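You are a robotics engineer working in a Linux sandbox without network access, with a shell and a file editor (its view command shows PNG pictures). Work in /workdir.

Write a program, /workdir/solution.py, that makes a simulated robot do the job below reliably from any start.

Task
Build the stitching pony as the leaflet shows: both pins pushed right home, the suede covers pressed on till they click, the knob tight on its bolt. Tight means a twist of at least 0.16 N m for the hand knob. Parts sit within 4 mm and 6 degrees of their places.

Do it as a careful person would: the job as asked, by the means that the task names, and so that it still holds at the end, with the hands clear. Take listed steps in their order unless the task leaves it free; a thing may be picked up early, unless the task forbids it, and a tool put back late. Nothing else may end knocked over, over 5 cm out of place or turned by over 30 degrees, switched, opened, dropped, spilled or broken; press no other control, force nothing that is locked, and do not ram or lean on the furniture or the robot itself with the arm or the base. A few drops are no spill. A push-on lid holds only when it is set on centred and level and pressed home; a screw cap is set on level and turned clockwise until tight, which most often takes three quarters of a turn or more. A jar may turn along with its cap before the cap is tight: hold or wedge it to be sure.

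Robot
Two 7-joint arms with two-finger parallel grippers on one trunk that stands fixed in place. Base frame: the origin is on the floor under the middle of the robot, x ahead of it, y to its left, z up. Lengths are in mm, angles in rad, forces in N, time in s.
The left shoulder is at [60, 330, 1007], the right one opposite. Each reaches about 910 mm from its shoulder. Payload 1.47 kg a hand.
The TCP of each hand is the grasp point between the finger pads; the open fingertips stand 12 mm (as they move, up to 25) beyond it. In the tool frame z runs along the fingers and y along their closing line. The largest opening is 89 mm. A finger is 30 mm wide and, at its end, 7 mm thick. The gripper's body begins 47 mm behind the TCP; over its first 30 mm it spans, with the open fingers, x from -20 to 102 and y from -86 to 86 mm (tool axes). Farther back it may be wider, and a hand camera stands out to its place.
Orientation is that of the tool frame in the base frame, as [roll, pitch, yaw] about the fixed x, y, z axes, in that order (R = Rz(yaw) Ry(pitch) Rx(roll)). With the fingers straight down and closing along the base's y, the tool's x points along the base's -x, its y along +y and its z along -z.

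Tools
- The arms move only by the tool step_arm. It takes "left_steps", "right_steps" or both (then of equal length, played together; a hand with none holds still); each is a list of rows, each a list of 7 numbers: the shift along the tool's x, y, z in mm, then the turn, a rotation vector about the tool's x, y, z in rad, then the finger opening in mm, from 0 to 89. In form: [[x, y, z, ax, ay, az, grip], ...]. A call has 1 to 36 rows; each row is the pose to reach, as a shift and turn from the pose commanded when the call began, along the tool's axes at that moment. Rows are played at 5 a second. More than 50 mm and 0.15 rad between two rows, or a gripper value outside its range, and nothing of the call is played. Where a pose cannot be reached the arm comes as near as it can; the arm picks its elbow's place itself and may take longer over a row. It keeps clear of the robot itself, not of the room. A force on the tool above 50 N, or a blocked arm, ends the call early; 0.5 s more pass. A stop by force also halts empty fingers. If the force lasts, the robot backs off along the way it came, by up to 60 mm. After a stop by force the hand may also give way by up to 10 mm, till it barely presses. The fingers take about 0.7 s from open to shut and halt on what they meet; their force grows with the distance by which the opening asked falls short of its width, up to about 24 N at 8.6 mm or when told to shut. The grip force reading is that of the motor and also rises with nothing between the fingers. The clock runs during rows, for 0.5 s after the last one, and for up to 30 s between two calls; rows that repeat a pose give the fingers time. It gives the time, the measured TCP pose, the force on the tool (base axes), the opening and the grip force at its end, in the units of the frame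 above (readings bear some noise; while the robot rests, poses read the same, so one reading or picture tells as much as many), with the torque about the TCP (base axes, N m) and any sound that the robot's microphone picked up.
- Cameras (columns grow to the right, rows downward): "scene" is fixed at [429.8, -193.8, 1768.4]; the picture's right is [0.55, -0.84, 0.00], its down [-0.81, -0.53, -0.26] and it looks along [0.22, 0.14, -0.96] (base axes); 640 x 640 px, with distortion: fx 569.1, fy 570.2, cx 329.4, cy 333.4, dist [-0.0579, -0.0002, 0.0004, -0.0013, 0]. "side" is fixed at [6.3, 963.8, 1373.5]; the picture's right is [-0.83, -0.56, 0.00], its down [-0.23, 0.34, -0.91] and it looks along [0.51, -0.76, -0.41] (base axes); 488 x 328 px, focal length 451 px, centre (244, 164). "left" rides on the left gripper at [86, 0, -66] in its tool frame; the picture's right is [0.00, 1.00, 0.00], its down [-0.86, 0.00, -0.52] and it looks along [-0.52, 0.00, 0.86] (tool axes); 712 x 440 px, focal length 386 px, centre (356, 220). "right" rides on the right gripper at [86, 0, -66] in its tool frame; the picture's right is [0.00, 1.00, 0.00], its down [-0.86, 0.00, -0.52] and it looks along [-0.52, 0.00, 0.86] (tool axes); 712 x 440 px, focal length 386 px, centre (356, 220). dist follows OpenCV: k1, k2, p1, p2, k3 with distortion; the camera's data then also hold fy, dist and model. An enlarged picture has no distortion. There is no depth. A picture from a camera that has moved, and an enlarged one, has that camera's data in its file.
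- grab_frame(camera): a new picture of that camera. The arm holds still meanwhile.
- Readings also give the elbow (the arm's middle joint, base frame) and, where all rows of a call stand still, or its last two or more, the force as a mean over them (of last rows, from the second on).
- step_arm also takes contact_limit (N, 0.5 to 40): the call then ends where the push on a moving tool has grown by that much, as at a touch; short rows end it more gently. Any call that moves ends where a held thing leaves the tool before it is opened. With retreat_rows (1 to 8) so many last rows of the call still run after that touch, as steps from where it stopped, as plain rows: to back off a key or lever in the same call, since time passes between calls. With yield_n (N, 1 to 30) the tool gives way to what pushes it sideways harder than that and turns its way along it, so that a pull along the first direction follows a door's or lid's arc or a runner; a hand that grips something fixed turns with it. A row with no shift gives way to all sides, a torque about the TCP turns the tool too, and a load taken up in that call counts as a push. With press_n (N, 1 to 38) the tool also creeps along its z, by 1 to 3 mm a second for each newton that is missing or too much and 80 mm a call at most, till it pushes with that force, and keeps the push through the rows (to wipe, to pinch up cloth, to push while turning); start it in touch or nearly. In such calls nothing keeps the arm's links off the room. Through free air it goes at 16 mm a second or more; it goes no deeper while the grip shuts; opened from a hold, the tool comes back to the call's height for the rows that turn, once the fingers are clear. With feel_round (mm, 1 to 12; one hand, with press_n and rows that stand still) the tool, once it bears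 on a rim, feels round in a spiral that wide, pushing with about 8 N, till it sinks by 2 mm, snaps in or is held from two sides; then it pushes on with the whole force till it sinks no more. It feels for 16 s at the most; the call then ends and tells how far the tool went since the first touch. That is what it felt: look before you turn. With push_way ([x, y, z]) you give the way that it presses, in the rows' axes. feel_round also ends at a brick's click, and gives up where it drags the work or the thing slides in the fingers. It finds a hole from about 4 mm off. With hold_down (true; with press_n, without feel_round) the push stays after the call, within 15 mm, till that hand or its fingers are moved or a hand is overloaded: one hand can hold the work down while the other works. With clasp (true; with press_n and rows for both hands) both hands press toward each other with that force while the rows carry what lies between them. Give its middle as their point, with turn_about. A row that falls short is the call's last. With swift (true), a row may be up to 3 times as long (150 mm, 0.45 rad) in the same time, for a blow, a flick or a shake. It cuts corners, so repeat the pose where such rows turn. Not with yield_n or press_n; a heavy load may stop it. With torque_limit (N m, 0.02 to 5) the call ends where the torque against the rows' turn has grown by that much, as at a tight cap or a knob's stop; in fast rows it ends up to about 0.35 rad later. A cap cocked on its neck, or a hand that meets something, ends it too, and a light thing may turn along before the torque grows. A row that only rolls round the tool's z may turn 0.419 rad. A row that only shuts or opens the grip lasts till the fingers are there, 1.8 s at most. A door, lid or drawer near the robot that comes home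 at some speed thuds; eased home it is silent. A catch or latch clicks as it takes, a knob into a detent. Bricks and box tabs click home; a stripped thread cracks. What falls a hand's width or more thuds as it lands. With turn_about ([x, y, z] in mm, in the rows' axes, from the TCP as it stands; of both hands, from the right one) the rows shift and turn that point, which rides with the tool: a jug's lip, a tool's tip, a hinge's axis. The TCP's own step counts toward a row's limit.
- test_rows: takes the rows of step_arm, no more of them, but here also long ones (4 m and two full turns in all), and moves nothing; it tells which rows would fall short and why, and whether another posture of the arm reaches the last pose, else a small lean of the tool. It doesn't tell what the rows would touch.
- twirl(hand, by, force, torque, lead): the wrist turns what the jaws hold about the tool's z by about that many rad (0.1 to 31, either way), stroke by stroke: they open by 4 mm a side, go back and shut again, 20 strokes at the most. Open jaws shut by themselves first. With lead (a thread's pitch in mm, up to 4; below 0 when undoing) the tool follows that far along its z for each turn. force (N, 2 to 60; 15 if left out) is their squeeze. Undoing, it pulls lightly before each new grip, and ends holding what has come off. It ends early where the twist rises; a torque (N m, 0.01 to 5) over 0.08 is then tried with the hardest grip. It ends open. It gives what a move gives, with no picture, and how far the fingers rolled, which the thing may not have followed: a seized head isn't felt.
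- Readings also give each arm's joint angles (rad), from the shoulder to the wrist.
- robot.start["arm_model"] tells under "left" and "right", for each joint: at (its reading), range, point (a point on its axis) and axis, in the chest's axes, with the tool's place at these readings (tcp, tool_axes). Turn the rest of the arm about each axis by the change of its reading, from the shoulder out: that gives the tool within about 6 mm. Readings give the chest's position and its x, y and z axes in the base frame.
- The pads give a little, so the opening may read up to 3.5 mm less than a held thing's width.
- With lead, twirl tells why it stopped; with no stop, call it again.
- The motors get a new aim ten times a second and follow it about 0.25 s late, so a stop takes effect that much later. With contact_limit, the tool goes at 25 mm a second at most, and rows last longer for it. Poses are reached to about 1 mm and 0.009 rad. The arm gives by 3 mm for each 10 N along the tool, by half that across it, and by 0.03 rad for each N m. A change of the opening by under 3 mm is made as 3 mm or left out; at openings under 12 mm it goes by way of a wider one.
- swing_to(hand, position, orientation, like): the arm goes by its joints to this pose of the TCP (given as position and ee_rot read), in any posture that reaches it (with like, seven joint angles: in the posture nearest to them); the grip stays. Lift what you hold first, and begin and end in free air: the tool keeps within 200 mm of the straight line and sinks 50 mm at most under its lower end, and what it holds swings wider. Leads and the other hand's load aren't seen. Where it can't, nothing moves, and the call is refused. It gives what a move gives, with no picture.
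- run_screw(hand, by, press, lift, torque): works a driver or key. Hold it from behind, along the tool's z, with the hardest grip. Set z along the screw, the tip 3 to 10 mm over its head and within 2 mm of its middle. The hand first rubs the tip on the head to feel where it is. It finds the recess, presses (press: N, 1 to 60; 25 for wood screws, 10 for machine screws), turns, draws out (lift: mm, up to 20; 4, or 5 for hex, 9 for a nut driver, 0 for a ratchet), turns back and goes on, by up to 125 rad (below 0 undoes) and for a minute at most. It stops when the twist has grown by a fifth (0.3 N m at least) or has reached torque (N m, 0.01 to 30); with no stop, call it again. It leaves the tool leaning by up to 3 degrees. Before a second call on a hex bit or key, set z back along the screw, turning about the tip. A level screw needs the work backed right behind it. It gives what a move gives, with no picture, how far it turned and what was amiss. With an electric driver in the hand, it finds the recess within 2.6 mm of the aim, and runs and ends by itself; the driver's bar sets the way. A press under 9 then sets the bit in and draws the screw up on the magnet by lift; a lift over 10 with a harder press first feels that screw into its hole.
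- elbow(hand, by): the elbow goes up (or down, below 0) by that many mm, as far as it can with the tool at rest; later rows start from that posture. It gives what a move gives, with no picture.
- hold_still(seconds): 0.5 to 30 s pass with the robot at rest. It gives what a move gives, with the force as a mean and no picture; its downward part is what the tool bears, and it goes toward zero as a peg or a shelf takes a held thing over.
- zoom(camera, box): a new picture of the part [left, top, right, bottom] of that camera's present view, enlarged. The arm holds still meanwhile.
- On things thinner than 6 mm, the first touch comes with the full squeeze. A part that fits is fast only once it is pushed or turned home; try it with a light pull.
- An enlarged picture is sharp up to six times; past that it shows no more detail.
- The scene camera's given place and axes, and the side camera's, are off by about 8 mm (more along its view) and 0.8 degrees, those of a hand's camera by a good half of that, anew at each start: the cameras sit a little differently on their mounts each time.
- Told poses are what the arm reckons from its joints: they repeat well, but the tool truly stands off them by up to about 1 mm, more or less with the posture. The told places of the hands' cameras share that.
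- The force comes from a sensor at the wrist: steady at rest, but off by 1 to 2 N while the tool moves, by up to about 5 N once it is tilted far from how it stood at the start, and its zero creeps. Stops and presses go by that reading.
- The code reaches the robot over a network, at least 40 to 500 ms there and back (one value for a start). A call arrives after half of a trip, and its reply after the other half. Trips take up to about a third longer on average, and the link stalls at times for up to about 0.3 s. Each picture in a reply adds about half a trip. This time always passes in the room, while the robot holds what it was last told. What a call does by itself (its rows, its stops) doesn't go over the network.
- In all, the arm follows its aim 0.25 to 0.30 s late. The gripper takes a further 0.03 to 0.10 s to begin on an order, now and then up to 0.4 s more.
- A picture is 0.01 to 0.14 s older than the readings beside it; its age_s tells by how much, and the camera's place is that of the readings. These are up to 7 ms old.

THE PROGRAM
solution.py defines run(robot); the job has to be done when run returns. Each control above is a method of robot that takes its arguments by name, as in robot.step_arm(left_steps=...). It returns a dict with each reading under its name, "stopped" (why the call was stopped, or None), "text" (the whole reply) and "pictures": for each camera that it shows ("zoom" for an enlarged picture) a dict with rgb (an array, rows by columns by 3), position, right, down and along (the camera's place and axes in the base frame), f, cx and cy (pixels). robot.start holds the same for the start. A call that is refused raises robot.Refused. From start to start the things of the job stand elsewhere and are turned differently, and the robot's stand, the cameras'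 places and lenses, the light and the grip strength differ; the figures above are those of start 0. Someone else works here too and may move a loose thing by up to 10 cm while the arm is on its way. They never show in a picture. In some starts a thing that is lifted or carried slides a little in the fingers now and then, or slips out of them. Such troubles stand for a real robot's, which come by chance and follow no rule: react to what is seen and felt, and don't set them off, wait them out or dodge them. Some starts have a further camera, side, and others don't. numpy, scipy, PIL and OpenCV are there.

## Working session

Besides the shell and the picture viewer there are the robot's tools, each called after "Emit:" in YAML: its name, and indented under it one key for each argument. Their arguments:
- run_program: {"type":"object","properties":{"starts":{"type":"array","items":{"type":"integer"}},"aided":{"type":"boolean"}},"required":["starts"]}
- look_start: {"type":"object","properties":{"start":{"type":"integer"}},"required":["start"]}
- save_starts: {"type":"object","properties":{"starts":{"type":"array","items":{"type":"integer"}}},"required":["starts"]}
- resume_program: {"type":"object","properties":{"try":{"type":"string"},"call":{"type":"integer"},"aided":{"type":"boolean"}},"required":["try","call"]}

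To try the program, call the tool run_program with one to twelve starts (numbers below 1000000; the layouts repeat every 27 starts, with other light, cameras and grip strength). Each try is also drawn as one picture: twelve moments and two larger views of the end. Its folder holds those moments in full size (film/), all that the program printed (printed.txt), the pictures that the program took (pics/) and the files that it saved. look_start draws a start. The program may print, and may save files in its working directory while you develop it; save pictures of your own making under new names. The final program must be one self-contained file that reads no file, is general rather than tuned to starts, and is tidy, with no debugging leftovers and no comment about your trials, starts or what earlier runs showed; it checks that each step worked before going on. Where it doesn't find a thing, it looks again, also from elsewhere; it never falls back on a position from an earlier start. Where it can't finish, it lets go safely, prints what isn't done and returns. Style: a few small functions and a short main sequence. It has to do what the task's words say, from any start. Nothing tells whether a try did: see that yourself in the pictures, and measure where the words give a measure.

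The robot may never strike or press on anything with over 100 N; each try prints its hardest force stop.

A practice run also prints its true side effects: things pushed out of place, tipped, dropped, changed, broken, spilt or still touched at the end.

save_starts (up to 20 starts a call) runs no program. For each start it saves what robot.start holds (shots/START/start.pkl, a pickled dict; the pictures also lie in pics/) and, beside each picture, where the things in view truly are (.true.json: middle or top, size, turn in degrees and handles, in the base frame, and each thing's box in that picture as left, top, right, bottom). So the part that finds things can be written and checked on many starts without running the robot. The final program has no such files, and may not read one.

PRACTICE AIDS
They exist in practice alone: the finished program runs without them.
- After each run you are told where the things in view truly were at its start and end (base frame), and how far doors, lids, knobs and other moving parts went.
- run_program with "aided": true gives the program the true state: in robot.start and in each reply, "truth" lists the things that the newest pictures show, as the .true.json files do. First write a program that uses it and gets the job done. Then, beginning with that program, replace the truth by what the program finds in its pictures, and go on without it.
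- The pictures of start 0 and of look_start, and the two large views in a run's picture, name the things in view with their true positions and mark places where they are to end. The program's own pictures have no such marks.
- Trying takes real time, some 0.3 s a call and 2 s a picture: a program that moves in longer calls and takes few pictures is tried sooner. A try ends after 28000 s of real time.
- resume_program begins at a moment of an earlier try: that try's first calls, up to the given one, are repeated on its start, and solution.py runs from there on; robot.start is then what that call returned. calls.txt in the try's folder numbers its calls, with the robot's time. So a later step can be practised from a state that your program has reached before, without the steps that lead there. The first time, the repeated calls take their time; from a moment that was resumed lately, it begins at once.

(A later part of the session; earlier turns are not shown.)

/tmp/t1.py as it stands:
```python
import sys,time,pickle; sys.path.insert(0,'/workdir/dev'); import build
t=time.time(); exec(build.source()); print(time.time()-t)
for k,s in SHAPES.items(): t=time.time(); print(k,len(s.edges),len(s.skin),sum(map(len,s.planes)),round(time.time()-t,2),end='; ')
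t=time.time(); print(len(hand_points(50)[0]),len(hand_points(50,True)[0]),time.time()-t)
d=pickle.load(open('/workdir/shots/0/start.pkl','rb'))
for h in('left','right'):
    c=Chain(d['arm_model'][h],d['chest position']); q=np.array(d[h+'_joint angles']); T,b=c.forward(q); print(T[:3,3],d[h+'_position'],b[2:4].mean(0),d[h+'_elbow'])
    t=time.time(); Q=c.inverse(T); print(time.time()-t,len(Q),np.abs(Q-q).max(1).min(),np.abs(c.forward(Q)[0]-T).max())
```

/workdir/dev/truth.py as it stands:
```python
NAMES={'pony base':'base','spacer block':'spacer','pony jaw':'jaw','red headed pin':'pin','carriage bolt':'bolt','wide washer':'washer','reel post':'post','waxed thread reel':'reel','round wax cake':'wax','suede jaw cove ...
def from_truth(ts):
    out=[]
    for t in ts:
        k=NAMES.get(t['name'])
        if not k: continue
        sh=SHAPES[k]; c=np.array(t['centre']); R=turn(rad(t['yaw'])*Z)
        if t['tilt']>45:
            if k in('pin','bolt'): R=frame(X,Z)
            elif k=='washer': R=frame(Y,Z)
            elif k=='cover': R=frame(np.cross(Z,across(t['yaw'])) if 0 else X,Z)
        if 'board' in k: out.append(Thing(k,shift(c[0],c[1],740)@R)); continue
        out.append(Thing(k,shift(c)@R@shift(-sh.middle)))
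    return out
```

```bash
cd /workdir && cat src/f_arms.py src/c_vision.py
```

```text
# ---------------------------------------------------------------- the arms

class Trouble(Exception):
    """A step didn't work."""


class Refusal(Trouble):
    """The robot wouldn't carry out a call."""


class Cell:
    """The robot's last readings and what is known of the things on the table."""

    def __init__(self, robot):
        self.robot, self.state, self.things, self.snapping = robot, dict(robot.start), [], None
        self.front = 0
        self.left, self.right = self.arms = Arm(self, "left"), Arm(self, "right")
        self.left.other, self.right.other = self.right, self.left
        self.scene, self.random = View(robot.start["pictures"]["scene"], lens()), np.random.default_rng(0)

    def call(self, control, **arguments):
        try:
            reply = getattr(self.robot, control)(**arguments)
        except self.robot.Refused as refusal:
            raise Refusal(f"{control} was refused: {refusal}") from None
        self.state.update(reply)
        if self.snapping and "heard: snap" in reply["text"]:
            self.snapping.fast = True
        return reply

    def known(self, *but):
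        return [thing for thing in self.things if thing.sure and thing not in but]

    def loose(self, *kinds):
        return [thing for thing in self.things if thing.kind in kinds and thing.place is None]

    def built(self, *kinds):
        return [thing for thing in self.things if thing.kind in kinds and thing.place is not None]

    def riders(self, thing):
        return self.built(*RESTS) if thing.kind == "base" else []

    def looks_of(self, thing):
        """A copy of the thing to look for, in one piece with what is built on it, and the other things that may hide it."""
        riders = self.riders(thing)
        return Thing(thing.kind, thing.T, self.pony if riders else None), self.known(thing, *riders)

    def add(self, part, place):
        """Note that a part is built."""
        part.place = place
        parts = [(inv(self.base.T) @ thing.T, thing.shape) for thing in self.built("base", *RESTS)]
        self.pony = Shape([apply(T, hull.points) for T, shape in parts for hull in shape.hulls],
                          [(apply(T, loop), T[:3, :3] @ normal) for T, shape in parts for loop, normal in shape.marks])

    def move(self, thing, T):
        """Note a thing's new pose; what is built on it goes with it."""
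        for rider in self.riders(thing):
            rider.T = T @ inv(thing.T) @ rider.T
        thing.T = T

    def picture(self, middle, radius):
        """What the fixed camera sees round a point."""
        pixel, depth = self.scene.project(middle)
        half = radius * self.scene.f / depth
        corners = np.clip([pixel - half, pixel + half], 0, self.scene.levels[0].shape[1::-1])
        picture = self.call("zoom", camera="scene", box=corners.astype(int).ravel().tolist())["pictures"]["zoom"]
        return View(picture, self.scene.lens, self.left.body() + self.right.body())


class Arm:
    def __init__(self, cell, name):
        self.cell, self.name, self.lens = cell, name, lens()
        self.chain = Chain(cell.state["arm_model"][name], cell.state["chest position"])
        self.grip, self.load, self.hold, self.span, self.claim = 89.0, None, None, None, []
        self.T = self.aim = self.reading()
        self.mount = inv(self.T) @ View(cell.state["pictures"][name], self.lens).told

    def read(self, key):
        return np.array(self.cell.state[f"{self.name}_{key}"])

    def reading(self):
        return pose(Rotation.from_euler("xyz", self.read("ee_rot")).as_matrix(), self.read("position"))

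    @property
    def joints(self):
        return self.read("joint angles")

    @property
    def width(self):
        return int(np.clip(self.read("width").round(), 0, 89))

    def body(self):
        balls = Balls(self.chain.forward(self.joints)[1], Chain.RADII)
        return [Thing("arm", np.eye(4), balls), Thing("palm", self.T, palm(self.width)), Thing("fingers", self.T, fingers(self.width))]

    def reserve(self, *poses):
        """Keep the other arm out of the room that this one needs to go to these poses."""
        self.claim = [part.at(shift(T[:3, 3] - self.T[:3, 3]) @ part.T) for T in poses for part in self.body()]

    def obstacles(self, *but):
        return self.cell.known(self.load, *but) + self.other.body() + self.other.claim

    def carry(self, thing):
        self.load, self.hold = thing, thing and inv(self.T) @ thing.T

    def settle(self, T):
        """Note where the tool is, and with it the load, unless that has slipped out."""
        self.T = T
        if self.load:
            self.load.T = T @ self.hold
            if self.width < max(self.span - 6, self.span / 2):
                lost, self.load, self.span = self.load, None, None
                lost.sure = False
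                raise Trouble(f"the {lost.kind} slipped out of the {self.name} hand")

    def step(self, poses, **options):
        """Play the poses in one call. Gives the reason if that ended early."""
        start, end = self.aim, poses[-1]
        rows = [[*D[:3, 3].tolist(), *rotvec(D).tolist(), self.grip] for D in inv(start) @ poses]
        reply = self.cell.call("step_arm", **{self.name + "_steps": rows}, **options)
        T, way, stopped = self.reading(), end[:3, 3] - start[:3, 3], reply["stopped"]
        if stopped and "row's line" in stopped:
            self.aim = blend(start, end, (T[:3, 3] - start[:3, 3]) @ way / (way @ way + 1e-9))
        elif stopped or "press_n" in options or norm(T[:3, 3] - end[:3, 3]) > 6 or norm(rotvec(inv(T) @ end)) > 0.05:
            self.aim, stopped = T, stopped or "out of reach" in reply["text"] and "a pose was out of reach"
        elif end is not start:
            self.aim = blend(end, T, 0.3)
        if reply["stopped"]:
            self.other.aim = self.other.reading()
        self.settle(T)
        return stopped

    def play(self, poses, **options):
        for chunk in np.array_split(poses, (len(poses) + 35) // 36):
            if stopped := self.step(chunk, **options):
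                return stopped

    def line(self, T, pace=35, **options):
        """Move straight to the pose, by so many mm a row, but only as far as the wrist stays clear."""
        D = inv(self.aim) @ T
        count = int(max(norm(D[:3, 3]) / pace, norm(rotvec(D)) / 0.12)) + 1
        poses = np.array([blend(self.aim, T, k / count) for k in range(count + 1)])
        wrist = carry(poses @ inv(self.aim), self.chain.forward(self.joints)[1][6:])
        room = (gap(wrist, self.cell.known(self.load), 70) - Chain.RADII[6:]).min(1)
        free = poses[np.minimum.accumulate(room) >= min(room[0] - 0.5, 1)][1:]
        stopped = self.play(free, **options) if len(free) else None
        return stopped or ("the wrist has no room" if len(free) < count else None)

    def open(self, width):
        if width != self.grip:
            self.grip = float(width)
            self.step([self.aim])

    def posture(self, poses, obstacles):
        """The price and joint angles of the best posture at the first pose from which the other poses can follow."""
        prices, later = np.zeros(1), None
        for T in poses[::-1]:
            joints = self.chain.inverse(T)[::2]
            if not len(joints):
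                return np.inf, None
            balls = self.chain.forward(joints)[1]
            room = (gap(balls, obstacles, 110) - Chain.RADII).min(1)
            own = self.chain.awkwardness(joints, balls) + np.where(room > 4, np.maximum(40 - room, 0) / 15, np.inf)
            prices = own / len(poses) + (0 if later is None else (prices + 2 * cdist(joints, later, "chebyshev") ** 2).min(1))
            later = joints
        best = (prices + 0.08 * np.abs(later - self.joints).sum(1)).argmin()
        return prices[best], later[best]

    def room(self, tools, obstacles):
        """The least gap between the hand or its load and the obstacles, at each of these poses."""
        points = hand_points(self.width, 14)
        if self.load:
            points = np.r_[points, apply(self.hold, self.load.shape.spread(10))]
        return gap(carry(tools, points), obstacles).min(1)

    def clearance(self, joints, obstacles):
        """Per posture: the room to the obstacles and to the other hand, and how far a load is over the table and below a safe height."""
        tools, balls = self.chain.forward(joints)
        room = np.minimum(self.room(tools, obstacles), (gap(balls, obstacles, 100) - Chain.RADII).min(1))
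        berth = gap(carry(tools, hand_points(self.width, 24)), self.other.body()[1:], 80, False).min(1)
        return np.c_[room, berth, tools[:, 0, 3] - self.cell.front, TABLE + 280 - tools[:, 2, 3]]

    def route(self, goal):
        """Postures that lead to the goal with room to spare all the way."""
        start, obstacles, random = self.joints, self.obstacles(), self.cell.random
        ends = self.clearance(np.array([start, goal]), obstacles)

        @functools.cache
        def free(a, b, wish):
            joints = np.linspace(nodes[a], nodes[b], int(np.abs(nodes[b] - nodes[a]).max() / 0.04) + 4)
            away = np.array([np.abs(joints - end).max(1) for end in (start, goal)])[..., None]
            needed = np.minimum((ends[:, None] - 2 + 1.3 * wish[0] * away).min(0)[:, :len(wish)], wish)
            return all((self.clearance(joints[k::4], obstacles)[:, :len(wish)] >= needed[k::4]).all() for k in (2, 0, 1, 3))

        nodes, blocked = [start, goal, self.chain.rest], collections.defaultdict(list)
        for end, lift in itertools.product((start, goal, (start + goal) / 2), ((0, 0, 50), (0, 0, 120), (0, 0, 200), (-90, 0, 220))):
            found = self.chain.inverse(shift(lift) @ self.chain.forward(end)[0])
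            nodes += list(found[np.argsort(norm(found - end, axis=1))[:1]])
        wishes = [(22, 55, 0, 0)] * 2 + [(22, 55, 0)] * 2 if self.load else []
        for wish, spread in zip(wishes + [(22, 55)] * 3 + [(12,)] * 3, itertools.cycle((0.2, 0.35, 0.6, 0.8))):
            lengths = cdist(nodes, nodes) + 0.3
            for _ in range(60):
                for a, b in blocked[wish]:
                    lengths[a, b] = lengths[b, a] = np.inf
                route, before = [0], dijkstra(lengths, indices=1, return_predecessors=True)[1]
                while before[route[-1]] >= 0:
                    route.append(before[route[-1]])
                if route[-1] != 1:
                    break
                bad = next((edge for edge in zip(route, route[1:]) if not free(*edge, wish)), None)
                if not bad:
                    return [nodes[k] for k in route]
                blocked[wish].append(bad)
            more = start + random.random((60, 1)) * (goal - start) + random.normal(0, spread, (60, 7))
            more = more[self.chain.allows(more)]
            nodes += list(more[(self.clearance(more, obstacles)[:, :len(wish)] >= np.add(wish, 7)).all(1)][:12]) if len(more) else []
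        raise Trouble(f"the {self.name} arm finds no free way")

    def trace(self, goal):
        """The tool's poses, a row apart, on the way of the joints to a posture."""
        tools = self.chain.forward(np.linspace(self.joints, goal, 200))[0]
        turns = np.arccos(np.clip((np.einsum("nij,nij->n", tools[1:, :3, :3], tools[:-1, :3, :3]) - 1) / 2, -1, 1))
        lengths = np.maximum(norm(np.diff(tools[:, :3, 3], axis=0), axis=1) / 44, turns / 0.125)
        lengths = np.cumsum(np.maximum(lengths, np.abs(goal - self.joints).max() / 199 / 0.18))
        return tools[np.searchsorted(lengths, np.linspace(0, lengths[-1], int(lengths[-1]) + 2))]

    def legs(self, route):
        """Postures along the route, so close that the tool goes nearly straight between them and the robot seeks no way of its own."""
        for a, b in zip(route, route[1:]):
            points = self.chain.forward(np.linspace(a, b, 9))[0][:, :3, 3]
            bow = points - np.linspace(points[0], points[-1], 9)
            yield from np.linspace(a, b, int(np.sqrt(max(norm(bow, axis=1).max() / 70, -bow[:, 2].min() / 20))) + 2)[1:]

    def swing(self, goal):
        """Travel to a posture by the joints; where that is refused, lead the tool along the same way."""
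        for joints in self.legs(self.route(goal)):
            T = self.chain.forward(joints)[0]
            try:
                stopped = self.cell.call("swing_to", hand=self.name, position=T[:3, 3].tolist(), like=joints.tolist(),
                                         orientation=Rotation.from_matrix(T[:3, :3]).as_euler("xyz").tolist())["stopped"]
                self.aim = self.reading()
                self.settle(self.aim)
            except Refusal:
                stopped = self.play(self.trace(joints))
            if stopped:
                raise Trouble(f"the {self.name} arm was stopped: {stopped}")

    def go(self, *poses, but=()):
        """Travel to the first pose, in a posture that also suits the others."""
        price, joints = self.posture(poses, self.obstacles(*but))
        if price == np.inf:
            raise Trouble(f"a pose is beyond the {self.name} arm")
        self.swing(joints)

    @property
    def parked(self):
        return norm(self.T[:3, 3] - self.chain.forward(self.chain.rest)[0][:3, 3]) < 30

    def park(self):
        if not self.parked:
            self.swing(self.chain.rest)

    def back_off(self):
        """Move a little way up or back, to where there is the most room."""
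        ways = unit([Z, Z - 0.9 * self.T[:3, 2], -self.T[:3, 2]])
        way = max(ways, key=lambda way: self.room([shift(k * way) @ self.T for k in (4, 8, 15, 25, 50)], self.obstacles()).sum())
        self.line(shift(50 * way) @ self.aim, 5, contact_limit=15)

    def picture(self):
        view = View(self.cell.call("grab_frame", camera=self.name)["pictures"][self.name], self.lens)
        self.settle(view.told @ inv(self.mount))
        view.blockers = self.body()[2:] + self.other.body()
        return view

    def look(self, target, distance, direction=Z):
        """Bring the camera to where it sees the target from about this distance and direction."""
        obstacles, options = self.obstacles(), []
        screens = [t for t in obstacles if t not in self.other.claim and gap(target, [t], table=False) > 5]
        sides = np.vstack([Z] + [ring(np.sin(a), np.cos(a), 16) for a in rad([15, 30, 45, 60, 75])])
        eyes = np.vstack([target + k * distance * sides for k in (1, 1.25, 1.6)])
        prices = 3 * norm(unit(eyes - target) - unit(direction), axis=1) + 2 * norm(eyes - target, axis=1) / distance
        prices += [5 * (not in_sight(target[None], eye, screens, 4)[0]) for eye in eyes]
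        rolls = spins(12) @ turn(-0.15 * X) @ inv(CAMERA)
        tools = (np.array([frame(target - eye, X, eye) for eye in eyes])[:, None] @ rolls).reshape(-1, 4, 4)
        prices = np.repeat(prices, len(rolls)) + self.chain.strain(tools) + np.maximum(-tools[:, 2, 0], 0)
        prices += 0.15 * (3 - np.einsum("nij,ij->n", tools[:, :3, :3], self.T[:3, :3]))
        prices[gap(carry(tools, hand_points(self.width, 24)), obstacles).min(1) < 28] = np.inf
        for k in np.argsort(prices)[:300]:
            if len(options) < 14 and prices[k] < np.inf:
                price, joints = self.posture([tools[k]], obstacles)
                if price < np.inf:
                    options.append((price + prices[k] + 0.3 * norm(joints - self.joints), joints))
        if not options:
            raise Trouble(f"the {self.name} camera finds no view")
        self.swing(min(options, key=lambda option: option[0])[1])
        return self.picture()


# ---------------------------------------------------------------- fitting shapes to pictures

def lens():
    return Thing("lens", np.eye(4), Balls(np.zeros((1, 3)), np.zeros(1)))


class View:
    """A picture without distortion. Its lens is a Thing whose pose corrects the camera's told place."""

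    def __init__(self, picture, lens, blockers=()):
        self.f, self.lens, self.blockers = picture["f"], lens, list(blockers)
        self.centre, self.colours = np.array([picture["cx"], picture["cy"]]) - 0.5, {}
        axes = np.c_[picture["right"], picture["down"], picture["along"]]
        self.told = pose(Rotation.from_matrix(axes).as_matrix(), picture["position"])
        self.levels = [cv2.GaussianBlur(np.array(picture["rgb"], np.uint8), (0, 0), 0.7)]
        for _ in range(3):
            self.levels.append(cv2.pyrDown(self.levels[-1]))

    @property
    def T(self):
        return self.told @ self.lens.T

    @property
    def eye(self):
        return self.T[:3, 3]

    def project(self, points):
        local = apply(inv(self.T), points)
        return self.f * local[..., :2] / np.maximum(local[..., 2:], 1) + self.centre, local[..., 2]

    def covers(self, pixels, border=0):
        height, width = self.levels[0].shape[:2]
        u, v = pixels[..., 0], pixels[..., 1]
        return (u > border) & (v > border) & (u < width - 1 - border) & (v < height - 1 - border)


def in_sight(points, eye, things, margin=1.0):
    """Which points no thing hides from the eye."""
    seen, centre = np.ones(len(points), bool), points.mean(0)
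    spread, sight = norm(points - centre, axis=1).max(), centre - eye
    for thing in things:
        nearest = eye + sight * np.clip((thing.middle - eye) @ sight / (sight @ sight), 0, 1)
        if norm(thing.middle - nearest) < thing.shape.radius + spread + margin:
            seen &= ~thing.hides(points, eye, margin)
    return seen


def edge_offsets(view, pixels, tangents, reach):
    """How far (px) across each pixel's tangent the likeliest edge lies, and how sure that is."""
    level = int(np.clip(np.log2(reach / 6), 0, 3))
    scale, normals = 2**level, tangents[:, ::-1] * [1, -1]
    count = int(2 * reach / scale) + 3
    steps = np.arange(-count, count + 1) / 2
    lines = pixels[:, None] / scale + steps[:, None] * normals[:, None]
    profile = np.mean([cv2.remap(view.levels[level], (lines + k * tangents[:, None]).astype(np.float32), None,
                                 cv2.INTER_CUBIC, borderMode=cv2.BORDER_REPLICATE) for k in (-1.5, 0, 1.5)], axis=0)
    slope = norm((profile[:, 2:] - profile[:, :-2]) / (profile.mean(1, keepdims=True) + 25), axis=2)
    before, here, after, steps = slope[:, :-2], slope[:, 1:-1], slope[:, 2:], steps[2:-2]
    merit = ((here >= after) & (here > before)) * np.sqrt(here) * np.exp(-(steps * scale / reach) ** 2)
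    best = np.arange(len(pixels)), merit.argmax(1)
    a, b, c = before[best], here[best], after[best]
    offsets = steps[best[1]] + np.clip((a - c) / np.minimum(a - 2 * b + c, -1e-6), -1, 1) / 4
    return offsets * scale, np.clip((b - 0.02) / 0.06, 0, 1) * (merit[best] > 0)


def match_edges(view, thing, reach, others):
    """For the thing's edges in sight: point, direction across, offset (mm), sureness and pixel size (mm)."""
    pixel, depth = view.project(thing.middle)
    if depth < 20 or not view.covers(pixel, -view.f * thing.shape.radius / depth):
        return None
    edges = thing.shape.outline(apply(inv(thing.T), view.eye))
    points = apply(thing.T, edges[:, :3])
    pixels, depth = view.project(points)
    keep = view.covers(pixels, 4) & (depth > 20)
    if keep.sum() > 2:
        keep &= in_sight(points, view.eye, [other for other in (*others, *view.blockers) if other is not thing])
    if keep.sum() < 3:
        return None
    points, pixels, size = points[keep], pixels[keep], depth[keep] / view.f
    tangents = unit(view.project(points + 0.1 * edges[keep, 3:6] @ thing.T[:3, :3].T)[0] - pixels)
    offsets, sure = edge_offsets(view, pixels, tangents, max(2.5, reach / np.median(size)))
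    normals = tangents[:, ::-1] * [1, -1]
    across = np.c_[normals, -((pixels - view.centre) * normals).sum(1) / view.f] @ view.T[:3, :3].T
    return points, across, offsets * size, sure, size


def trust(turns, shifts, T=np.eye(4), lever=(0, 0, 0)):
    """The weight of a pose known to these standard deviations along the axes of T, at this lever from the thing's middle."""
    A = np.kron(np.eye(2), T[:3, :3].T)
    A[3:, :3] = T[:3, :3].T @ np.cross(np.eye(3), lever).T
    return A.T @ np.diag(np.r_[np.ones(3) * turns, np.ones(3) * shifts] ** -2.0) @ A


def moved(thing, start):
    return np.r_[rotvec(thing.T @ inv(start.T)), thing.middle - start.middle]


LOOSE = trust(0.15, 10)
LEVEL = trust((0.001, 0.001, 0.2), (10, 10, 0.7))
MOUNT = trust(0.015, 8)


def fit(free, views, reaches, others=()):
    """Move the free things and lenses, given with their trust, until their edges lie on the pictures' edges."""
    slots = {thing: slice(6 * k, 6 * k + 6) for k, thing in enumerate(free)}
    starts, prior = {thing: thing.at(thing.T) for thing in free}, block_diag(*free.values())
    bodies = [thing for thing in free if "lens" not in thing.kind]
    for reach in reaches:
        rows = [np.zeros((1, len(prior) + 2))]
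        for view, thing in itertools.product(views, bodies):
            if found := match_edges(view, thing, reach, [*others, *bodies]):
                points, across, offsets, sure, size = found
                row, R = np.zeros((len(points), len(prior))), view.told[:3, :3]
                row[:, slots[thing]] = np.c_[np.cross(points - thing.middle, across), across]
                if view.lens in free:
                    row[:, slots[view.lens]] = -np.c_[np.cross(points - view.eye, across) @ R, across @ R]
                rows.append(np.c_[row, offsets, 0.1 * sure / (0.2**2 + size**2)])
        rows = np.vstack(rows)
        J, offsets, weights = rows[:, :-2], rows[:, -2], rows[:, -1]
        pull, step = prior @ np.concatenate([moved(*pair) for pair in starts.items()]), np.zeros(len(prior))
        for share in (1, 0.6, 0.4, 0.25, 0.25):
            JW = J.T * (weights / (1 + ((offsets - J @ step) / (reach * share)) ** 2) ** 2)
            step = np.linalg.solve(JW @ J + prior, JW @ offsets - pull)
        for thing, slot in slots.items():
            thing.T = shift(step[slot][3:]) @ turn(step[slot][:3], thing.middle) @ thing.T


def confirmed(thing, views, others):
    """For each of the thing's edge samples in sight, how well the pictures confirm it, from 0 to 1."""
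    marks = [np.zeros(5)]
    for view in views:
        if found := match_edges(view, thing, 1.2, others):
            _, _, offsets, sure, size = found
            marks.append(sure * np.exp(-((offsets / (0.6 + size)) ** 2)))
    return np.concatenate(marks)


Match = collections.namedtuple("Match", "thing share evidence")


def best_fit(guesses, views, weight, reaches, others, expected=None, lead=0):
    """Fit each guess at a thing. Gives the one with the most evidence; the first guess has the given lead."""
    matches = []
    for guess in guesses:
        fit({guess: weight}, views, reaches, others)
        marks, surprise = confirmed(guess, views, others), moved(guess, expected or guess)
        matches.append(Match(guess, marks.mean(), (marks - 0.45).sum() - surprise @ weight @ surprise))
    return max(matches, key=lambda match: match.evidence + lead * (match is matches[0]))
```

```bash
cd /workdir && cat dev/debug.py && cat dev/ctx.sh dev/t1.py && ls runs | tail -30
```

```text
import os,sys,time,pickle,traceback
exec(open('/workdir/dev/truth.py').read())
np.set_printoptions(precision=1,suppress=True,linewidth=200)
class D: n=0; cell=None; depth=0; truth=[]; pics=0
LOG=open('log.txt','w')
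def say(*a):
    print(f"[{D.n} {D.cell.state['clock']:.0f}s c{time.process_time():.0f}]"+' '*D.depth,*a,file=LOG,flush=True)
_print=print
def print(*a,**k):
    if 'file' not in k: say('PRINT',*a)
    _print(*a,**k)
REC=open('rec.pkl','wb')
def rec(**k): pickle.dump(dict(k,n=D.n),REC); REC.flush()
def slim(cell): return {k:v for k,v in cell.state.items() if k.startswith(('left_','right_','clock'))}
def wrap(name,owner=None):
    def deco(f):
        old=getattr(owner,name) if owner else globals()[name]
        def new(*a,**k): return f(old,*a,**k)
        setattr(owner,name,new) if owner else globals().__setitem__(name,new)
    return deco
@wrap('call',Cell)
def _(old,cell,c,**k):
    D.n+=1; D.cell=cell; before={a.name:(a.joints,a.aim) for a in cell.arms}; t0=cell.state['clock']
    try: r=old(cell,c,**k)
    except Trouble as e: say('REFUSED',str(e)[:150]); rec(what='refused',control=c,args=k,before=before,text=str(e)); raise
    if r.get('pictures'): D.pics+=1; rec(what='picture',k=D.pics,cam=k['camera'],pic={a:b for a,b in list(r['pictures'].values())[0].items() if a!='rgb'},state=slim(cell))
    else: rec(what='move',control=c,args=k,before=before,state=slim(cell),dt=cell.state['clock']-t0,stopped=r['stopped'])
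    if r.get('truth'): D.truth=r['truth']
    extra=' | '.join(l for l in r['text'].split('\n') if l and not l.startswith(('left_','right_','clock','chest','right joints','left joints','taken','truth')))
    if extra and (c=='step_arm' or c=='swing_to' and r['stopped']): say('  >',extra.split('; the commanded')[0].replace('the force on the tool changed by as much as was asked','CONTACT')[:260])
    return r
def terr(t):
    c=[np.array(x['centre']) for x in D.truth if NAMES.get(x['name'])==t.kind]
    return f" true{t.middle-min(c,key=lambda p:norm(p-t.middle))}" if c else ''
def shot(views,things,tag,but=()):
    ims=[]
    for v in views[:4]:
        im=np.clip(255*(v.levels[0]/255.)**0.75,0,255).astype(np.uint8); im=cv2.resize(im,None,fx=1.5,fy=1.5,interpolation=cv2.INTER_CUBIC)
        for t,col in zip(things,((0,255,0),(0,200,255),(255,0,255),(255,255,0))*5):
            P=apply(t.T,t.shape.outline(apply(inv(t.T),v.eye))[:,:3])
            if not len(P): continue
            P=P[in_sight(P,v.eye,[o for o in D.cell.known(t,*but)+v.blockers])]; uv,z=v.project(P)
            for u in (uv[(z>20)&v.covers(uv)]+.5)*1.5-.5: cv2.circle(im,(int(u[0]*16),int(u[1]*16)),16,col,-1,cv2.LINE_AA,4)
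        ims.append(im if im.shape[0]<=660 else cv2.resize(im,(im.shape[1]*660//im.shape[0],660),interpolation=cv2.INTER_AREA))
    if ims: cv2.imwrite(f'd{D.n:04d}_{tag}.jpg',np.hstack([np.pad(i,((0,660-i.shape[0]),(0,0),(0,0))) for i in ims])[...,::-1],[1,85])
@wrap('__init__',View)
def _(old,v,*a,**k): old(v,*a,**k); v.k=D.pics
def pack(t): return (t.kind,t.T,t.place,t.sure,t.fast)
def dump(what,views,t,**k):
    c=D.cell; rec(what=what,views=[(v.k,v.lens.T,v.lens.kind) for v in views],things=[pack(x) for x in c.things],thing=pack(t),index=c.things.index(t) if t in c.things else None,truth=D.truth,arms=[(a.T,a.hold,a.span,a.load and c.things.index(a.load)) for a in c.arms],**k)
def delta(t,T0): return f"d{t.middle-apply(T0,t.shape.middle)} r{np.degrees(rotvec(t.T@inv(T0)))}"
def share(t,views): c,o=D.cell.looks_of(t); m=confirmed(c,views,o); return f"share {m.mean():.2f}/{len(m)}"
@wrap('find')
def _(old,kind,views,*a,**k):
    t,s=old(kind,views,*a,**k); dump('find',views,t,area=a[0],share=s); say('find',kind,t.middle,'up',t.T[2,:3].round(2).tolist(),f'{s:.2f}',len(views),'views'+terr(t))
    if D.depth and len(views)<=4: shot(views,[t],'find_'+kind.replace(' ','_'),[x for x in D.cell.things if x not in a[1]])
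    return t,s
@wrap('recheck')
def _(old,cell,t,views,*a):
    T0=t.T; dump('recheck',views,t,weight=a[0],poses=a[1:])
    try: old(cell,t,views,*a)
    finally: say('recheck',t.kind,delta(t,T0),share(t,views),len(views),'views'+terr(t)); (shot(views,[t],'re_'+t.kind.replace(' ','_')) if t.place is None else 0)
@wrap('see_load')
def _(old,arm,views,seat):
    t=arm.load; T0=t.T; dump('load',views,t,arm=arm.name); old(arm,views,seat); R=arm.T[:3,:3]
    say('load',t.kind,'tool d',(t.middle-apply(T0,t.shape.middle))@R,'r',np.degrees(rotvec(t.T@inv(T0)))@R,share(t,views),len(views),'views'+terr(t))
    shot(views,[t]+[x for x in D.cell.built('base',*RESTS) if norm(x.middle-t.middle)<300],'load_'+t.kind)
@wrap('push')
def _(old,arm,tool,axis,force,pace=1.6):
    r=old(arm,tool,axis,force,pace); e=arm.T[:3,3]-tool[:3,3]
    say(f'push {force} short {-e@axis:.1f} side',e-axis*(e@axis),'F',arm.read('force'),'w',arm.read('width')); return r
@wrap('click')
def _(old,arm,t,tool,axis,reach):
    r=old(arm,t,tool,axis,reach); say('click',r,t.fast,'short %.1f'%((tool-arm.T)[:3,3]@axis),'F',arm.read('force')); return r
@wrap('start_thread')
def _(old,arm,idle):
    r=old(arm,idle); say('thread',r,'idle',idle,'F',arm.read('force')); return r
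@wrap('screw')
def _(old,arm,angle,*a,**k):
    r=old(arm,angle,*a,**k); say(f"screw {angle:.2f} -> {r[0]:.2f} Mz {arm.read('moment')@arm.T[:3,2]:.3f} F",arm.read('force')@arm.T[:3,:3],'w',arm.read('width'),'at',arm.T[:3,3],'q7',arm.joints[6].round(2),'elbow',arm.read('elbow')); return r
@wrap('grip')
def _(old,plan,t):
    say('grip',t.kind,plan.arm.name,f'price {plan.price:.1f} w {plan.width}','z',plan.start[:3,2].round(2).tolist(),'->',plan.end[:3,2].round(2).tolist(),'local',(inv(t.T)@plan.start)[:3,3])
    try: return old(plan,t)
    finally: say(' width',plan.arm.read('width'),'F',plan.arm.read('force'))
@wrap('withdraw')
def _(old,arm,t,seat):
    old(arm,t,seat); say(f'rest {t.kind} short {seat.short(t):.1f} fast {t.fast}')
@wrap('swing',Arm)
def _(old,arm,goal):
    t=arm.cell.state['clock']; old(arm,goal); e=np.abs(arm.joints-goal).max()
    d=norm(arm.chain.forward(arm.joints)[1]-arm.chain.forward(goal)[1],axis=1).max()
    if d>60: say(f'swing {arm.name} ended {e:.1f} rad, {d:.0f} mm off')
def nest(name):
    @wrap(name)
    def _(old,*a,**k):
        say(name.upper(),*[x.kind if isinstance(x,(Thing,Seat)) else x for x in a if isinstance(x,(Thing,Seat,str))],*[f'STAGE {x.T[:3,3]} up{x.T[2,:3]}' for x in a if isinstance(x,Seat) and x.carrier is not D.cell.base]); D.depth+=1
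        try: return old(*a,**k)
        finally: D.depth-=1
for name in ('locate','put','steady','press','tighten','set_down','clear_hands','install','lay_base'): nest(name)
def keep(cell):
    T=cell.things
    pickle.dump(dict(n=D.n,things=[(t.kind,t.T,t.place,t.sure,t.fast) for t in T],arms=[(a.lens.T,a.lens.grey,a.grip,a.mount,a.aim) for a in cell.arms],scene=(cell.scene.lens.T,cell.scene.lens.grey),start=D.start,state={k:v for k,v in cell.state.items() if k!='pictures'}),open(f'ck{D.n}.pkl','wb'))
    say('checkpoint',D.n)
def restore(robot,path):
    d=pickle.load(open(path,'rb')); now=dict(robot.start); robot.start.update(d['start']); D.start=d['start']; cell=D.cell=Cell(robot); D.n=d['n']; cell.state.update(d['state']); cell.state.update(now)
    for k,T,p,s,f in d['things']: t=Thing(k,T); t.place,t.sure,t.fast=p,s,f; cell.things.append(t)
    cell.base=cell.things[0]; cell.front=table_front(cell)[0]; [cell.add(t,t.place) for t in cell.built(*RESTS)[:1]]; cell.scene.lens.T,cell.scene.lens.grey=d['scene']
    for a,x in zip(cell.arms,d['arms']): a.lens.T,a.lens.grey,a.grip,a.mount,a.aim=x; a.T=a.reading()
    return cell
@wrap('clear_hands')
def _(old,cell):
    D.troubles=getattr(D,'troubles',0)+1
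    if D.troubles>getattr(D,'most',14) or cell.state['clock']>3000: raise SystemExit('dev stop')
    old(cell)
@wrap('persist')
def _(old,cell,step,*a):
    if getattr(D,'resumed',0) and (step is survey or a and not cell.loose(*a)): return
    if getattr(D,'stop',None) in a: raise Trouble('dev stop')
    old(cell,step,*a); keep(cell)
@wrap('run')
def _(old,robot):
    global Cell
    if RESUME:
        cell=restore(robot,RESUME); rec(what='start',start=D.start); D.resumed=1; Cell=lambda r:cell
    else:
        rec(what='start',start={k:v for k,v in robot.start.items() if k!='truth'}); D.start={k:v for k,v in robot.start.items() if k!='truth'}; D.cell=type('C',(),dict(state=robot.start))
    try: old(robot)
    except SystemExit: _print('DEV STOP')
    except Exception: say(traceback.format_exc()); _print('CRASH',traceback.format_exc()[-300:])
    import resource; _print('cpu',round(time.process_time()),'MB',resource.getrusage(0).ru_maxrss//1024)
RESUME=None
#!/bin/bash
# ctx.sh RUN PATTERN BEFORE AFTER [nth]
n=$(grep -n "PRINT.*$2" /workdir/runs/$1/log.txt | sed -n "${5:-1}p" | cut -d: -f1)
sed -n "$((n-$3>0?n-$3:1)),$((n+$4))p" /workdir/runs/$1/log.txt | grep -v "CONTACT" | sed 's/ c[0-9]*\]/]/; s/ views//; s/  */ /g' | cut -c1-170
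import pickle,numpy as np,sys
np.set_printoptions(precision=2,suppress=True)
def recs(run):
    f=open(f'/workdir/runs/{run}/rec.pkl','rb'); R=[]
    while True:
        try: R.append(pickle.load(f))
        except EOFError: return R
run,a,b=sys.argv[1],int(sys.argv[2]),int(sys.argv[3])
for r in recs(run):
    if r['what']=='move' and a<=r['n']<=b:
        s=r['state']; rows=r['args'].get('right_steps') or r['args'].get('left_steps')
        print(r['n'],r['control'][:4],'L' if 'left_steps' in r['args'] else 'R',np.array(rows[-1]) if rows else '',{k:v for k,v in r['args'].items() if k.endswith(('limit','_n'))},'STOP' if r['stopped'] else '','R',s['right_position'],s['right_force'],'L',s['left_position'],s['left_force'])
036_start9
037_start10
037_start11
037_start12
037_start13
037_start2
037_start3
037_start5
037_start8
038_start0
038_start1
038_start14
038_start15
038_start16
038_start17
038_start18
038_start19
038_start4
039_start6
039_start9
040_start0
040_start1
040_start14
040_start15
040_start16
040_start17
040_start18
040_start19
040_start4
040_start6
```

```bash
cd /workdir && grep -n "PRINT" runs/040_start19/log.txt | cut -c1-150; bash dev/ctx.sh 040_start19 "jaw doesn't go in" 110 3
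```

```text
126:[211 354s c69] PRINT Starting this step afresh: the jaw doesn't go in
301:[521 834s c137] PRINT Starting this step afresh: the cover doesn't go in
552:[959 1575s c222] PRINT The pony is built.
[33 47s] find reel [ 655.8 -326.5 772.2] up [0.0, 0.01, 1.0] 0.80 15 true[-0.2 -1.5 0.2]
[33 47s] find post [ 555.7 -323.1 785.2] up [-0.0, 0.0, 1.0] 0.86 15 true[-0.3 -1.1 1.2]
[33 47s] find washer [ 560.8 -167.8 763. ] up [0.91, -0.42, -0.02] 0.82 15 true[-0.2 -0.8 -0. ]
[33 47s] find pin [560.4 387.8 765.7] up [0.98, 0.18, 0.0] 0.84 15 true[ 0.4 -0.2 0.7]
[33 47s] find pin [ 477.1 -283.7 765.3] up [0.84, 0.54, 0.01] 0.80 15 true[ 0.1 -0.7 0.3]
[33 47s] find bolt [490. 349.6 765.7] up [1.0, 0.08, -0.01] 0.82 15 true[-0. 0.6 0.7]
[53 104s] checkpoint 53
[53 104s] LAY_BASE
[53 104s] LOCATE base
[57 112s] find base [623.3 37.5 769.3] up [-0.0, 0.0, 1.0] 0.93 2 true[-0.7 -0.5 0.3]
[58 118s] grip base right price 1.8 w 75.5 z [0.0, -0.0, -1.0] -> [-0.0, 0.0, -1.0] local [ 0. 0. 46.7]
[62 124s] recheck base d[-0.1 0.5 0.7] r[ 0.1 -0. 0.1] share 0.91/504 1 true[-0.8 0.1 1. ]
[65 130s] width 75.9 F [ 0.6 0.1 -0.2]
[66 133s] PUT base STAGE [510. 28.2 740. ] up[0. 0. 1.]
[69 136s] load base tool d [-0.2 -0.8 0.5] r [-0.2 -0. 0. ] share 0.92/290 1 true[-0.2 -0.5 0.5]
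[71 140s] push 6 short 1.0 side [0.5 0.4 0. ] F [ 0.3 0. -2.4] w 75.9
[72 140s] load base tool d [-0. -0. -0.] r [-0. -0.2 0. ] share 0.92/290 1 true[ 0.2 -0.9 0.9]
[74 144s] rest base short 1.0 fast False
[74 144s] LAY_BASE
[74 144s] LOCATE base
[80 153s] find base [511.3 28.4 769.4] up [-0.0, -0.0, 1.0] 0.92 2 true[-0.7 -0.6 0.4]
[80 153s] INSTALL spacer
[80 153s] LOCATE spacer
[88 166s] find spacer [738.1 -82.9 756.2] up [1.0, 0.0, 0.01] 0.91 2 true[0.1 0.1 1.2]
[88 166s] grip spacer right price 3.0 w 56 z [0.26, -0.05, -0.97] -> [0.18, 0.18, -0.97] local [13.8 3.5 28. ]
[91 176s] recheck spacer d[-0.2 -0.2 0.4] r[-0.1 0.1 -0.2] share 0.93/135 1 true[-0.1 -0.1 1.6]
[94 182s] width 56.0 F [ 0.5 -0.2 0.3]
[95 184s] PUT spacer STAGE [679.1 28.4 755. ] up[1. 0. 0.]
[97 186s] load spacer tool d [-0.5 -0. -0.4] r [-0. -0.1 0. ] share 0.73/82 1 true[ 0.8 -0.5 1.6]
[99 190s] push 6 short 2.0 side [0.9 0.4 0. ] F [ 0. -0.3 0.4] w 56.0
[100 190s] load spacer tool d [-0.1 -0. -0.1] r [-0. -0.2 0. ] share 0.74/81 1 true[ 0.9 -1.2 2. ]
[102 193s] rest spacer short 2.0 fast False
[102 193s] INSTALL spacer
[102 193s] LOCATE spacer
[110 206s] find spacer [659.8 47.8 756.1] up [1.0, 0.0, -0.0] 0.96 2 true[-0.2 -1.2 1.1]
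[112 214s] grip spacer right price 6.6 w 50 z [0.18, -0.18, -0.97] -> [0.0, 0.97, -0.26] local [14.9 -0. 62.4]
[116 220s] recheck spacer d[0.4 0.2 0.3] r[-0.3 -0.1 0. ] share 0.95/135 1 true[ 0.2 -1. 1.4]
[119 226s] width 50.0 F [ 0.3 -0.1 0. ]
[120 228s] PUT spacer
[128 238s] recheck base d[-0. 0.1 -0.2] r[ 0. -0.1 -0.2] share 0.90/525 2 true[-0.7 -0.5 0.2]
[128 238s] load spacer tool d [ 0.7 -0. 0.7] r [0. 0.4 0. ] share 0.84/186 2 true[ 0.2 -0.7 0.5]
[130 248s] push 6 short -0.5 side [ 0.2 -0.1 -0. ] F [ 0.7 0.2 -1.2] w 50.0
[132 248s] recheck base d[ 0.4 -0. 0.2] r[ 0. -0. 0.2] share 0.91/482 2 true[ 0.8 -0.5 0.4]
[132 248s] load spacer tool d [ 0.2 -0. 0.2] r [ 0. 0.3 -0. ] share 0.88/79 2 true[ 1.1 -1.3 0.5]
[137 252s] recheck base d[-0.3 -0.2 0. ] r[ 0. -0.1 -0.1] share 0.92/1075 3 true[ 0.4 -0.7 0.4]
[137 252s] recheck spacer d[-0.1 0.2 0.1] r[0. 0. 0.1] share 0.94/216 3 true[ 0.3 -1.6 0.5]
[137 252s] rest spacer short 0.1 fast False
[137 252s] checkpoint 137
[137 252s] INSTALL jaw
[137 252s] LOCATE jaw
[147 271s] find jaw [670.2 402. 845. ] up [-0.0, 0.0, 1.0] 0.85 2 true[ 0.2 -1. 1. ]
[147 271s] grip jaw left price 2.3 w 50 z [-0.0, -0.5, -0.87] -> [0.0, 0.5, -0.87] local [ -3.2 -0. 120.6]
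[151 280s] recheck jaw d[-0.8 0.2 -0.3] r[-0.2 0. 0.2] share 0.81/168 1 true[-0.6 -0.7 0.8]
[154 286s] width 50.0 F [ 0.1 0.3 -0.1]
[155 289s] PUT jaw
[159 294s] recheck base d[ 0.2 -0.9 0.1] r[ 0. -0. 0.1] share 0.53/92 1 true[ 0.7 -1.6 0.5]
[159 294s] load jaw tool d [ 0.2 0. -0.1] r [-0. 0.4 0. ] share 0.45/125 1 true[ 0.5 1.2 22.9]
[161 300s] push 6 short 54.2 side [ 0.2 -0.4 -0. ] F [-0.5 0.1 0.6] w 50.0
[163 301s] recheck base d[-0.3 -1.4 0.1] r[ 0. -0. 0.] share 0.48/93 1 true[ 0.3 -3. 0.6]
[163 301s] load jaw tool d [ 0.2 0. -0.1] r [-0. 0.6 0. ] share 0.47/125 1 true[-0. 0.4 23.1]
[165 304s] push 6 short 54.4 side [-0.8 -0.1 -0. ] F [-0.2 0.1 0.8] w 50.0
[167 305s] recheck base d[ 0.2 -0.5 0.1] r[0. 0. 0.] share 0.47/94 1 true[ 0.5 -3.5 0.7]
[167 305s] load jaw tool d [ 0.1 0. -0. ] r [-0. 0.2 0. ] share 0.48/125 1 true[-0.4 -0.3 23.8]
[169 308s] push 6 short 54.4 side [0.2 0.1 0. ] F [-0.4 0.1 1.2] w 50.0
[171 310s] recheck base d[-0.3 -0.8 0.1] r[ 0. -0. 0.] share 0.55/86 1 true[ 0.2 -4.4 0.7]
[171 310s] load jaw tool d [0. 0. 0.] r [-0. 0. 0.] share 0.49/125 1 true[-0.2 -0.1 23.3]
[173 313s] push 6 short 54.3 side [-0.7 0. -0. ] F [-0.4 0.2 0.7] w 50.0
[175 314s] recheck base d[0.2 0.5 0.2] r[-0. 0. -0.] share 0.50/89 1 true[-0.6 -3.9 0.9]
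[175 314s] load jaw tool d [0. 0. 0.] r [-0. 0. 0.] share 0.50/125 1 true[ 0. -0.3 23.2]
[177 317s] push 6 short 53.9 side [-0.1 0. -0. ] F [-0.6 0.3 1.2] w 50.0
[179 318s] recheck base d[ 0.1 -0.6 -0.1] r[ 0. 0. -0.] share 0.46/93 1 true[-0.5 -4.6 0.8]
[179 318s] load jaw tool d [-0. 0. 0.] r [-0. -0. 0.] share 0.50/125 1 true[ 0.3 0. 23.6]
[181 321s] push 6 short 54.3 side [ 0.7 -0.1 0. ] F [-0.1 0.1 1. ] w 50.0
[183 322s] recheck base d[0. 0.1 0.1] r[ 0. 0. -0.] share 0.54/85 1 true[-0.5 -4.4 0.8]
[183 322s] load jaw tool d [-0. 0. 0.] r [-0. -0.1 0. ] share 0.50/125 1 true[ 0.1 0.5 23.3]
[185 325s] push 6 short 54.2 side [-0.1 -0.6 -0. ] F [-0.5 0.2 1.1] w 50.0
[187 327s] recheck base d[-0.2 -1. 0. ] r[ 0. -0. 0.] share 0.61/81 1 true[-0.7 -5.4 0.9]
[187 327s] load jaw tool d [ 0. 0. -0.] r [-0. -0. 0.] share 0.50/125 1 true[-0.5 -0.7 23.7]
[189 330s] push 6 short 54.1 side [-0.3 -0. -0. ] F [-0.4 0.2 1. ] w 50.0
[191 331s] recheck base d[ 0.1 -0.8 -0. ] r[0. 0. 0.1] share 0.57/84 1 true[-0.5 -6.2 0.8]
[191 331s] load jaw tool d [0. 0. 0.] r [-0. -0. 0.] share 0.50/125 1 true[ 0.2 -0.2 23. ]
[193 334s] push 6 short 54.0 side [ 0.4 -0.3 0. ] F [-0.3 0.1 0.9] w 50.0
[195 335s] recheck base d[-0.1 -0.2 -0.1] r[ 0. -0. -0.] share 0.63/83 1 true[-0.6 -6.4 0.8]
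[195 335s] load jaw tool d [0. 0. 0.] r [-0. 0. 0.] share 0.50/125 1 true[-0.2 -0.2 22.8]
[197 339s] push 6 short 54.0 side [-0.6 -0.8 -0. ] F [-0.6 0.3 0.8] w 50.0
[199 340s] recheck base d[-0.1 1.3 0.1] r[-0. -0. 0.] share 0.59/104 1 true[-0.7 -5.1 0.9]
[199 340s] load jaw tool d [0. 0. 0.] r [-0. -0. 0.] share 0.50/125 1 true[-0.7 0.1 23.5]
[201 343s] push 6 short 54.1 side [-0.1 -0.9 -0. ] F [-0.2 -0.2 0.7] w 50.0
[203 344s] recheck base d[-0. 0. -0.1] r[ 0. -0. 0.1] share 0.60/89 1 true[-0.7 -5.1 0.8]
[203 344s] load jaw tool d [ 0. -0. -0.] r [-0. -0. 0.] share 0.50/125 1 true[-0. -0.1 23.5]
[205 348s] push 6 short 54.2 side [-0.2 0.5 0. ] F [-0.3 0.3 1.3] w 50.0
[207 349s] recheck base d[ 0. -1.7 -0.1] r[ 0. 0. -0.2] share 0.51/88 1 true[-0.7 -6.8 0.7]
[207 349s] load jaw tool d [ 0. 0. -0.] r [-0. -0. 0.] share 0.50/125 1 true[-0.8 0.1 23.3]
[209 352s] push 6 short 54.0 side [ 0.2 -0.5 -0. ] F [-0.6 0.1 1.2] w 50.0
[211 354s] PRINT Starting this step afresh: the jaw doesn't go in
[211 354s] CLEAR_HANDS
[212 357s] SET_DOWN
[212 357s] PUT jaw STAGE [669.9 410. 749. ] up[-0. -0. 1.]
```

```bash
cd /workdir && ls runs/040_start19/d01[5-6]* runs/040_start19/d02[12]*; sed -n 126,175p runs/040_start19/log.txt | grep -v CONTACT | cut -c1-170; sed -n 62,68p runs/040_start19/log.txt | cut -c1-250
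```

```text
runs/040_start19/d0151_re_jaw.jpg
runs/040_start19/d0159_load_jaw.jpg
runs/040_start19/d0163_load_jaw.jpg
runs/040_start19/d0167_load_jaw.jpg
runs/040_start19/d0222_load_jaw.jpg
runs/040_start19/d0222_re_jaw_board.jpg
runs/040_start19/d0228_load_jaw.jpg
runs/040_start19/d0228_re_jaw_board.jpg
[211 354s c69] PRINT Starting this step afresh: the jaw doesn't go in
[211 354s c69] CLEAR_HANDS
[212 357s c69]  SET_DOWN
[212 357s c69]   PUT jaw STAGE [669.9 410.  749. ] up[-0. -0.  1.]
[222 371s c71]    recheck jaw board d[-0.9 -1.   0.1] r[-0.  -0.   0.2] share 0.77/677 3 views true[-0.1 -0.9  0.7]
[222 371s c72]    load jaw tool d [ 0.2 -0.  -0.4] r [ 0.  -0.3 -0. ] share 0.50/502 3 views true[ 0.4 -0.  23.6]
[224 378s c72]    push 6 short 22.9 side [ 0.3 -0.8  0. ] F [0.1 0.1 0.1] w 50.0
[228 379s c72]    recheck jaw board d[-1.  -0.8 -0.1] r[ 0.  -0.   0.1] share 0.79/647 3 views true[-1.  -0.8  0.6]
[228 379s c73]    load jaw tool d [ 0.2 -0.  -0.1] r [ 0.   0.7 -0. ] share 0.56/550 3 views true[-0.6 -1.1 23.6]
[230 384s c73]    push 6 short 23.4 side [ 0.8 -0.2  0. ] F [0. 1. 0.] w 50.0
[234 385s c73]    recheck jaw board d[-0.9 -0.8  0.1] r[-0. -0. -0.] share 0.79/651 3 views true[-1.  -0.6  0.6]
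[234 385s c74]    load jaw tool d [-0.  -0.  -0.1] r [ 0.   0.2 -0. ] share 0.56/528 3 views true[-0.4 -0.8 23.4]
[236 390s c74]    push 6 short 23.2 side [ 0.4 -0.1  0. ] F [0.1 0.5 0. ] w 50.0
[240 391s c74]    recheck jaw board d[-1.5 -1.6 -0. ] r[0. 0. 0.] share 0.79/641 3 views true[-0.5 -1.1  0.6]
[240 391s c75]    load jaw tool d [-0.1 -0.   0.2] r [ 0.   0.3 -0. ] share 0.55/524 3 views true[-0.  -1.1 23.5]
[242 396s c75]    push 6 short 23.0 side [ 0.4 -0.6  0. ] F [ 0.  -0.1  0.2] w 50.0
[246 398s c76]    recheck jaw board d[-0.4  0.2  0.1] r[-0.   0.   0.1] share 0.79/642 3 views true[-0.8 -0.9  0.7]
[246 398s c76]    load jaw tool d [ 0.2 -0.  -0. ] r [ 0.  0. -0.] share 0.53/530 3 views true[-0.2 -0.4 23.4]
[248 403s c76]    push 6 short 22.9 side [-0.   0.5 -0. ] F [0.1 1.  0. ] w 50.0
[252 404s c77]    recheck jaw board d[-1.1 -1.7 -0. ] r[ 0. -0. -0.] share 0.78/628 3 views true[-0.9 -0.7  0.7]
[252 404s c77]    load jaw tool d [ 0.1 -0.   0.1] r [ 0.   0.4 -0. ] share 0.55/527 3 views true[-0.9 -0.7 23.4]
[254 409s c78]    push 6 short 22.8 side [ 0.1  0.2 -0. ] F [0.1 0.3 0.2] w 50.0
[258 410s c78]    recheck jaw board d[-1.6 -0.3 -0. ] r[-0.   0.   0.4] share 0.78/633 3 views true[-0.5 -1.   0.7]
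[258 410s c79]    load jaw tool d [-0.1  0.   0.1] r [ 0.   0.1 -0. ] share 0.52/566 3 views true[ 0.1 -0.3 23.4]
[260 415s c79]    push 6 short 22.9 side [ 0.2 -0.1  0. ] F [0.3 0.7 0.1] w 50.0
[264 416s c79]    recheck jaw board d[-2.9 -1.9  0. ] r[-0.  -0.   0.2] share 0.76/640 3 views true[-0.4 -0.9  0.7]
[264 416s c80]    load jaw tool d [-0.2  0.   0.1] r [ 0.   0.2 -0. ] share 0.52/551 3 views true[ 0.  -1.  23.4]
[266 422s c80]    push 6 short 22.8 side [-0.5  0.3 -0. ] F [-0.2  0.4  0.2] w 50.0
[270 423s c80]    recheck jaw board d[ 0.1  0.2 -0.2] r[-0.  -0.  -0.2] share 0.77/642 3 views true[-0.3 -0.7  0.5]
[270 423s c81]    load jaw tool d [ 0.1 -0.  -0.3] r [ 0.  0. -0.] share 0.53/539 3 views true[-0.3 -1.1 23.5]
[272 428s c81]    push 6 short 23.3 side [0.3 0.1 0. ] F [0.1 0.2 0.5] w 50.0
[276 429s c81]    recheck jaw board d[-2.  -0.2  0.1] r[-0.   0.   0.5] share 0.75/655 3 views true[-0.3 -0.9  0.6]
[276 429s c82]    load jaw tool d [-0.1  0.   0. ] r [-0.  -0.1 -0. ] share 0.51/541 3 views true[-0.5 -0.4 23.4]
[278 434s c82]    push 6 short 23.2 side [-0.2  0.2 -0. ] F [-0.3  1.2  0. ] w 50.0
[282 435s c83]    recheck jaw board d[-0.2 -1.  -0. ] r[ 0.   0.  -0.1] share 0.75/629 3 views true[-0.5 -0.9  0.6]
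[282 435s c83]    load jaw tool d [0.1 0.  0.1] r [-0.   0.3 -0. ] share 0.53/536 3 views true[-0.5 -0.4 23.4]
[284 440s c84]    push 6 short 23.1 side [ 0.4 -0.3  0. ] F [0.5 0.  0.4] w 50.0
[288 442s c84]    recheck jaw board d[-0.9  0.   0. ] r[ 0.  -0.   0.3] share 0.75/660 3 views true[-0.4 -0.9  0.6]
[288 442s c85]    load jaw tool d [-0.   0.  -0.1] r [-0.  -0.1 -0. ] share 0.50/538 3 views true[-0.1 -1.2 22.8]
[132 248s c57]   load spacer tool d [ 0.2 -0.   0.2] r [ 0.   0.3 -0. ] share 0.88/79 2 views true[ 1.1 -1.3  0.5]
[137 252s c58]   recheck base d[-0.3 -0.2  0. ] r[ 0.  -0.1 -0.1] share 0.92/1075 3 views true[ 0.4 -0.7  0.4]
[137 252s c58]   recheck spacer d[-0.1  0.2  0.1] r[0.  0.  0.1] share 0.94/216 3 views true[ 0.3 -1.6  0.5]
[137 252s c58]   rest spacer short 0.1 fast False
[137 252s c58] checkpoint 137
[137 252s c58] INSTALL jaw
[137 252s c58]  LOCATE jaw
```

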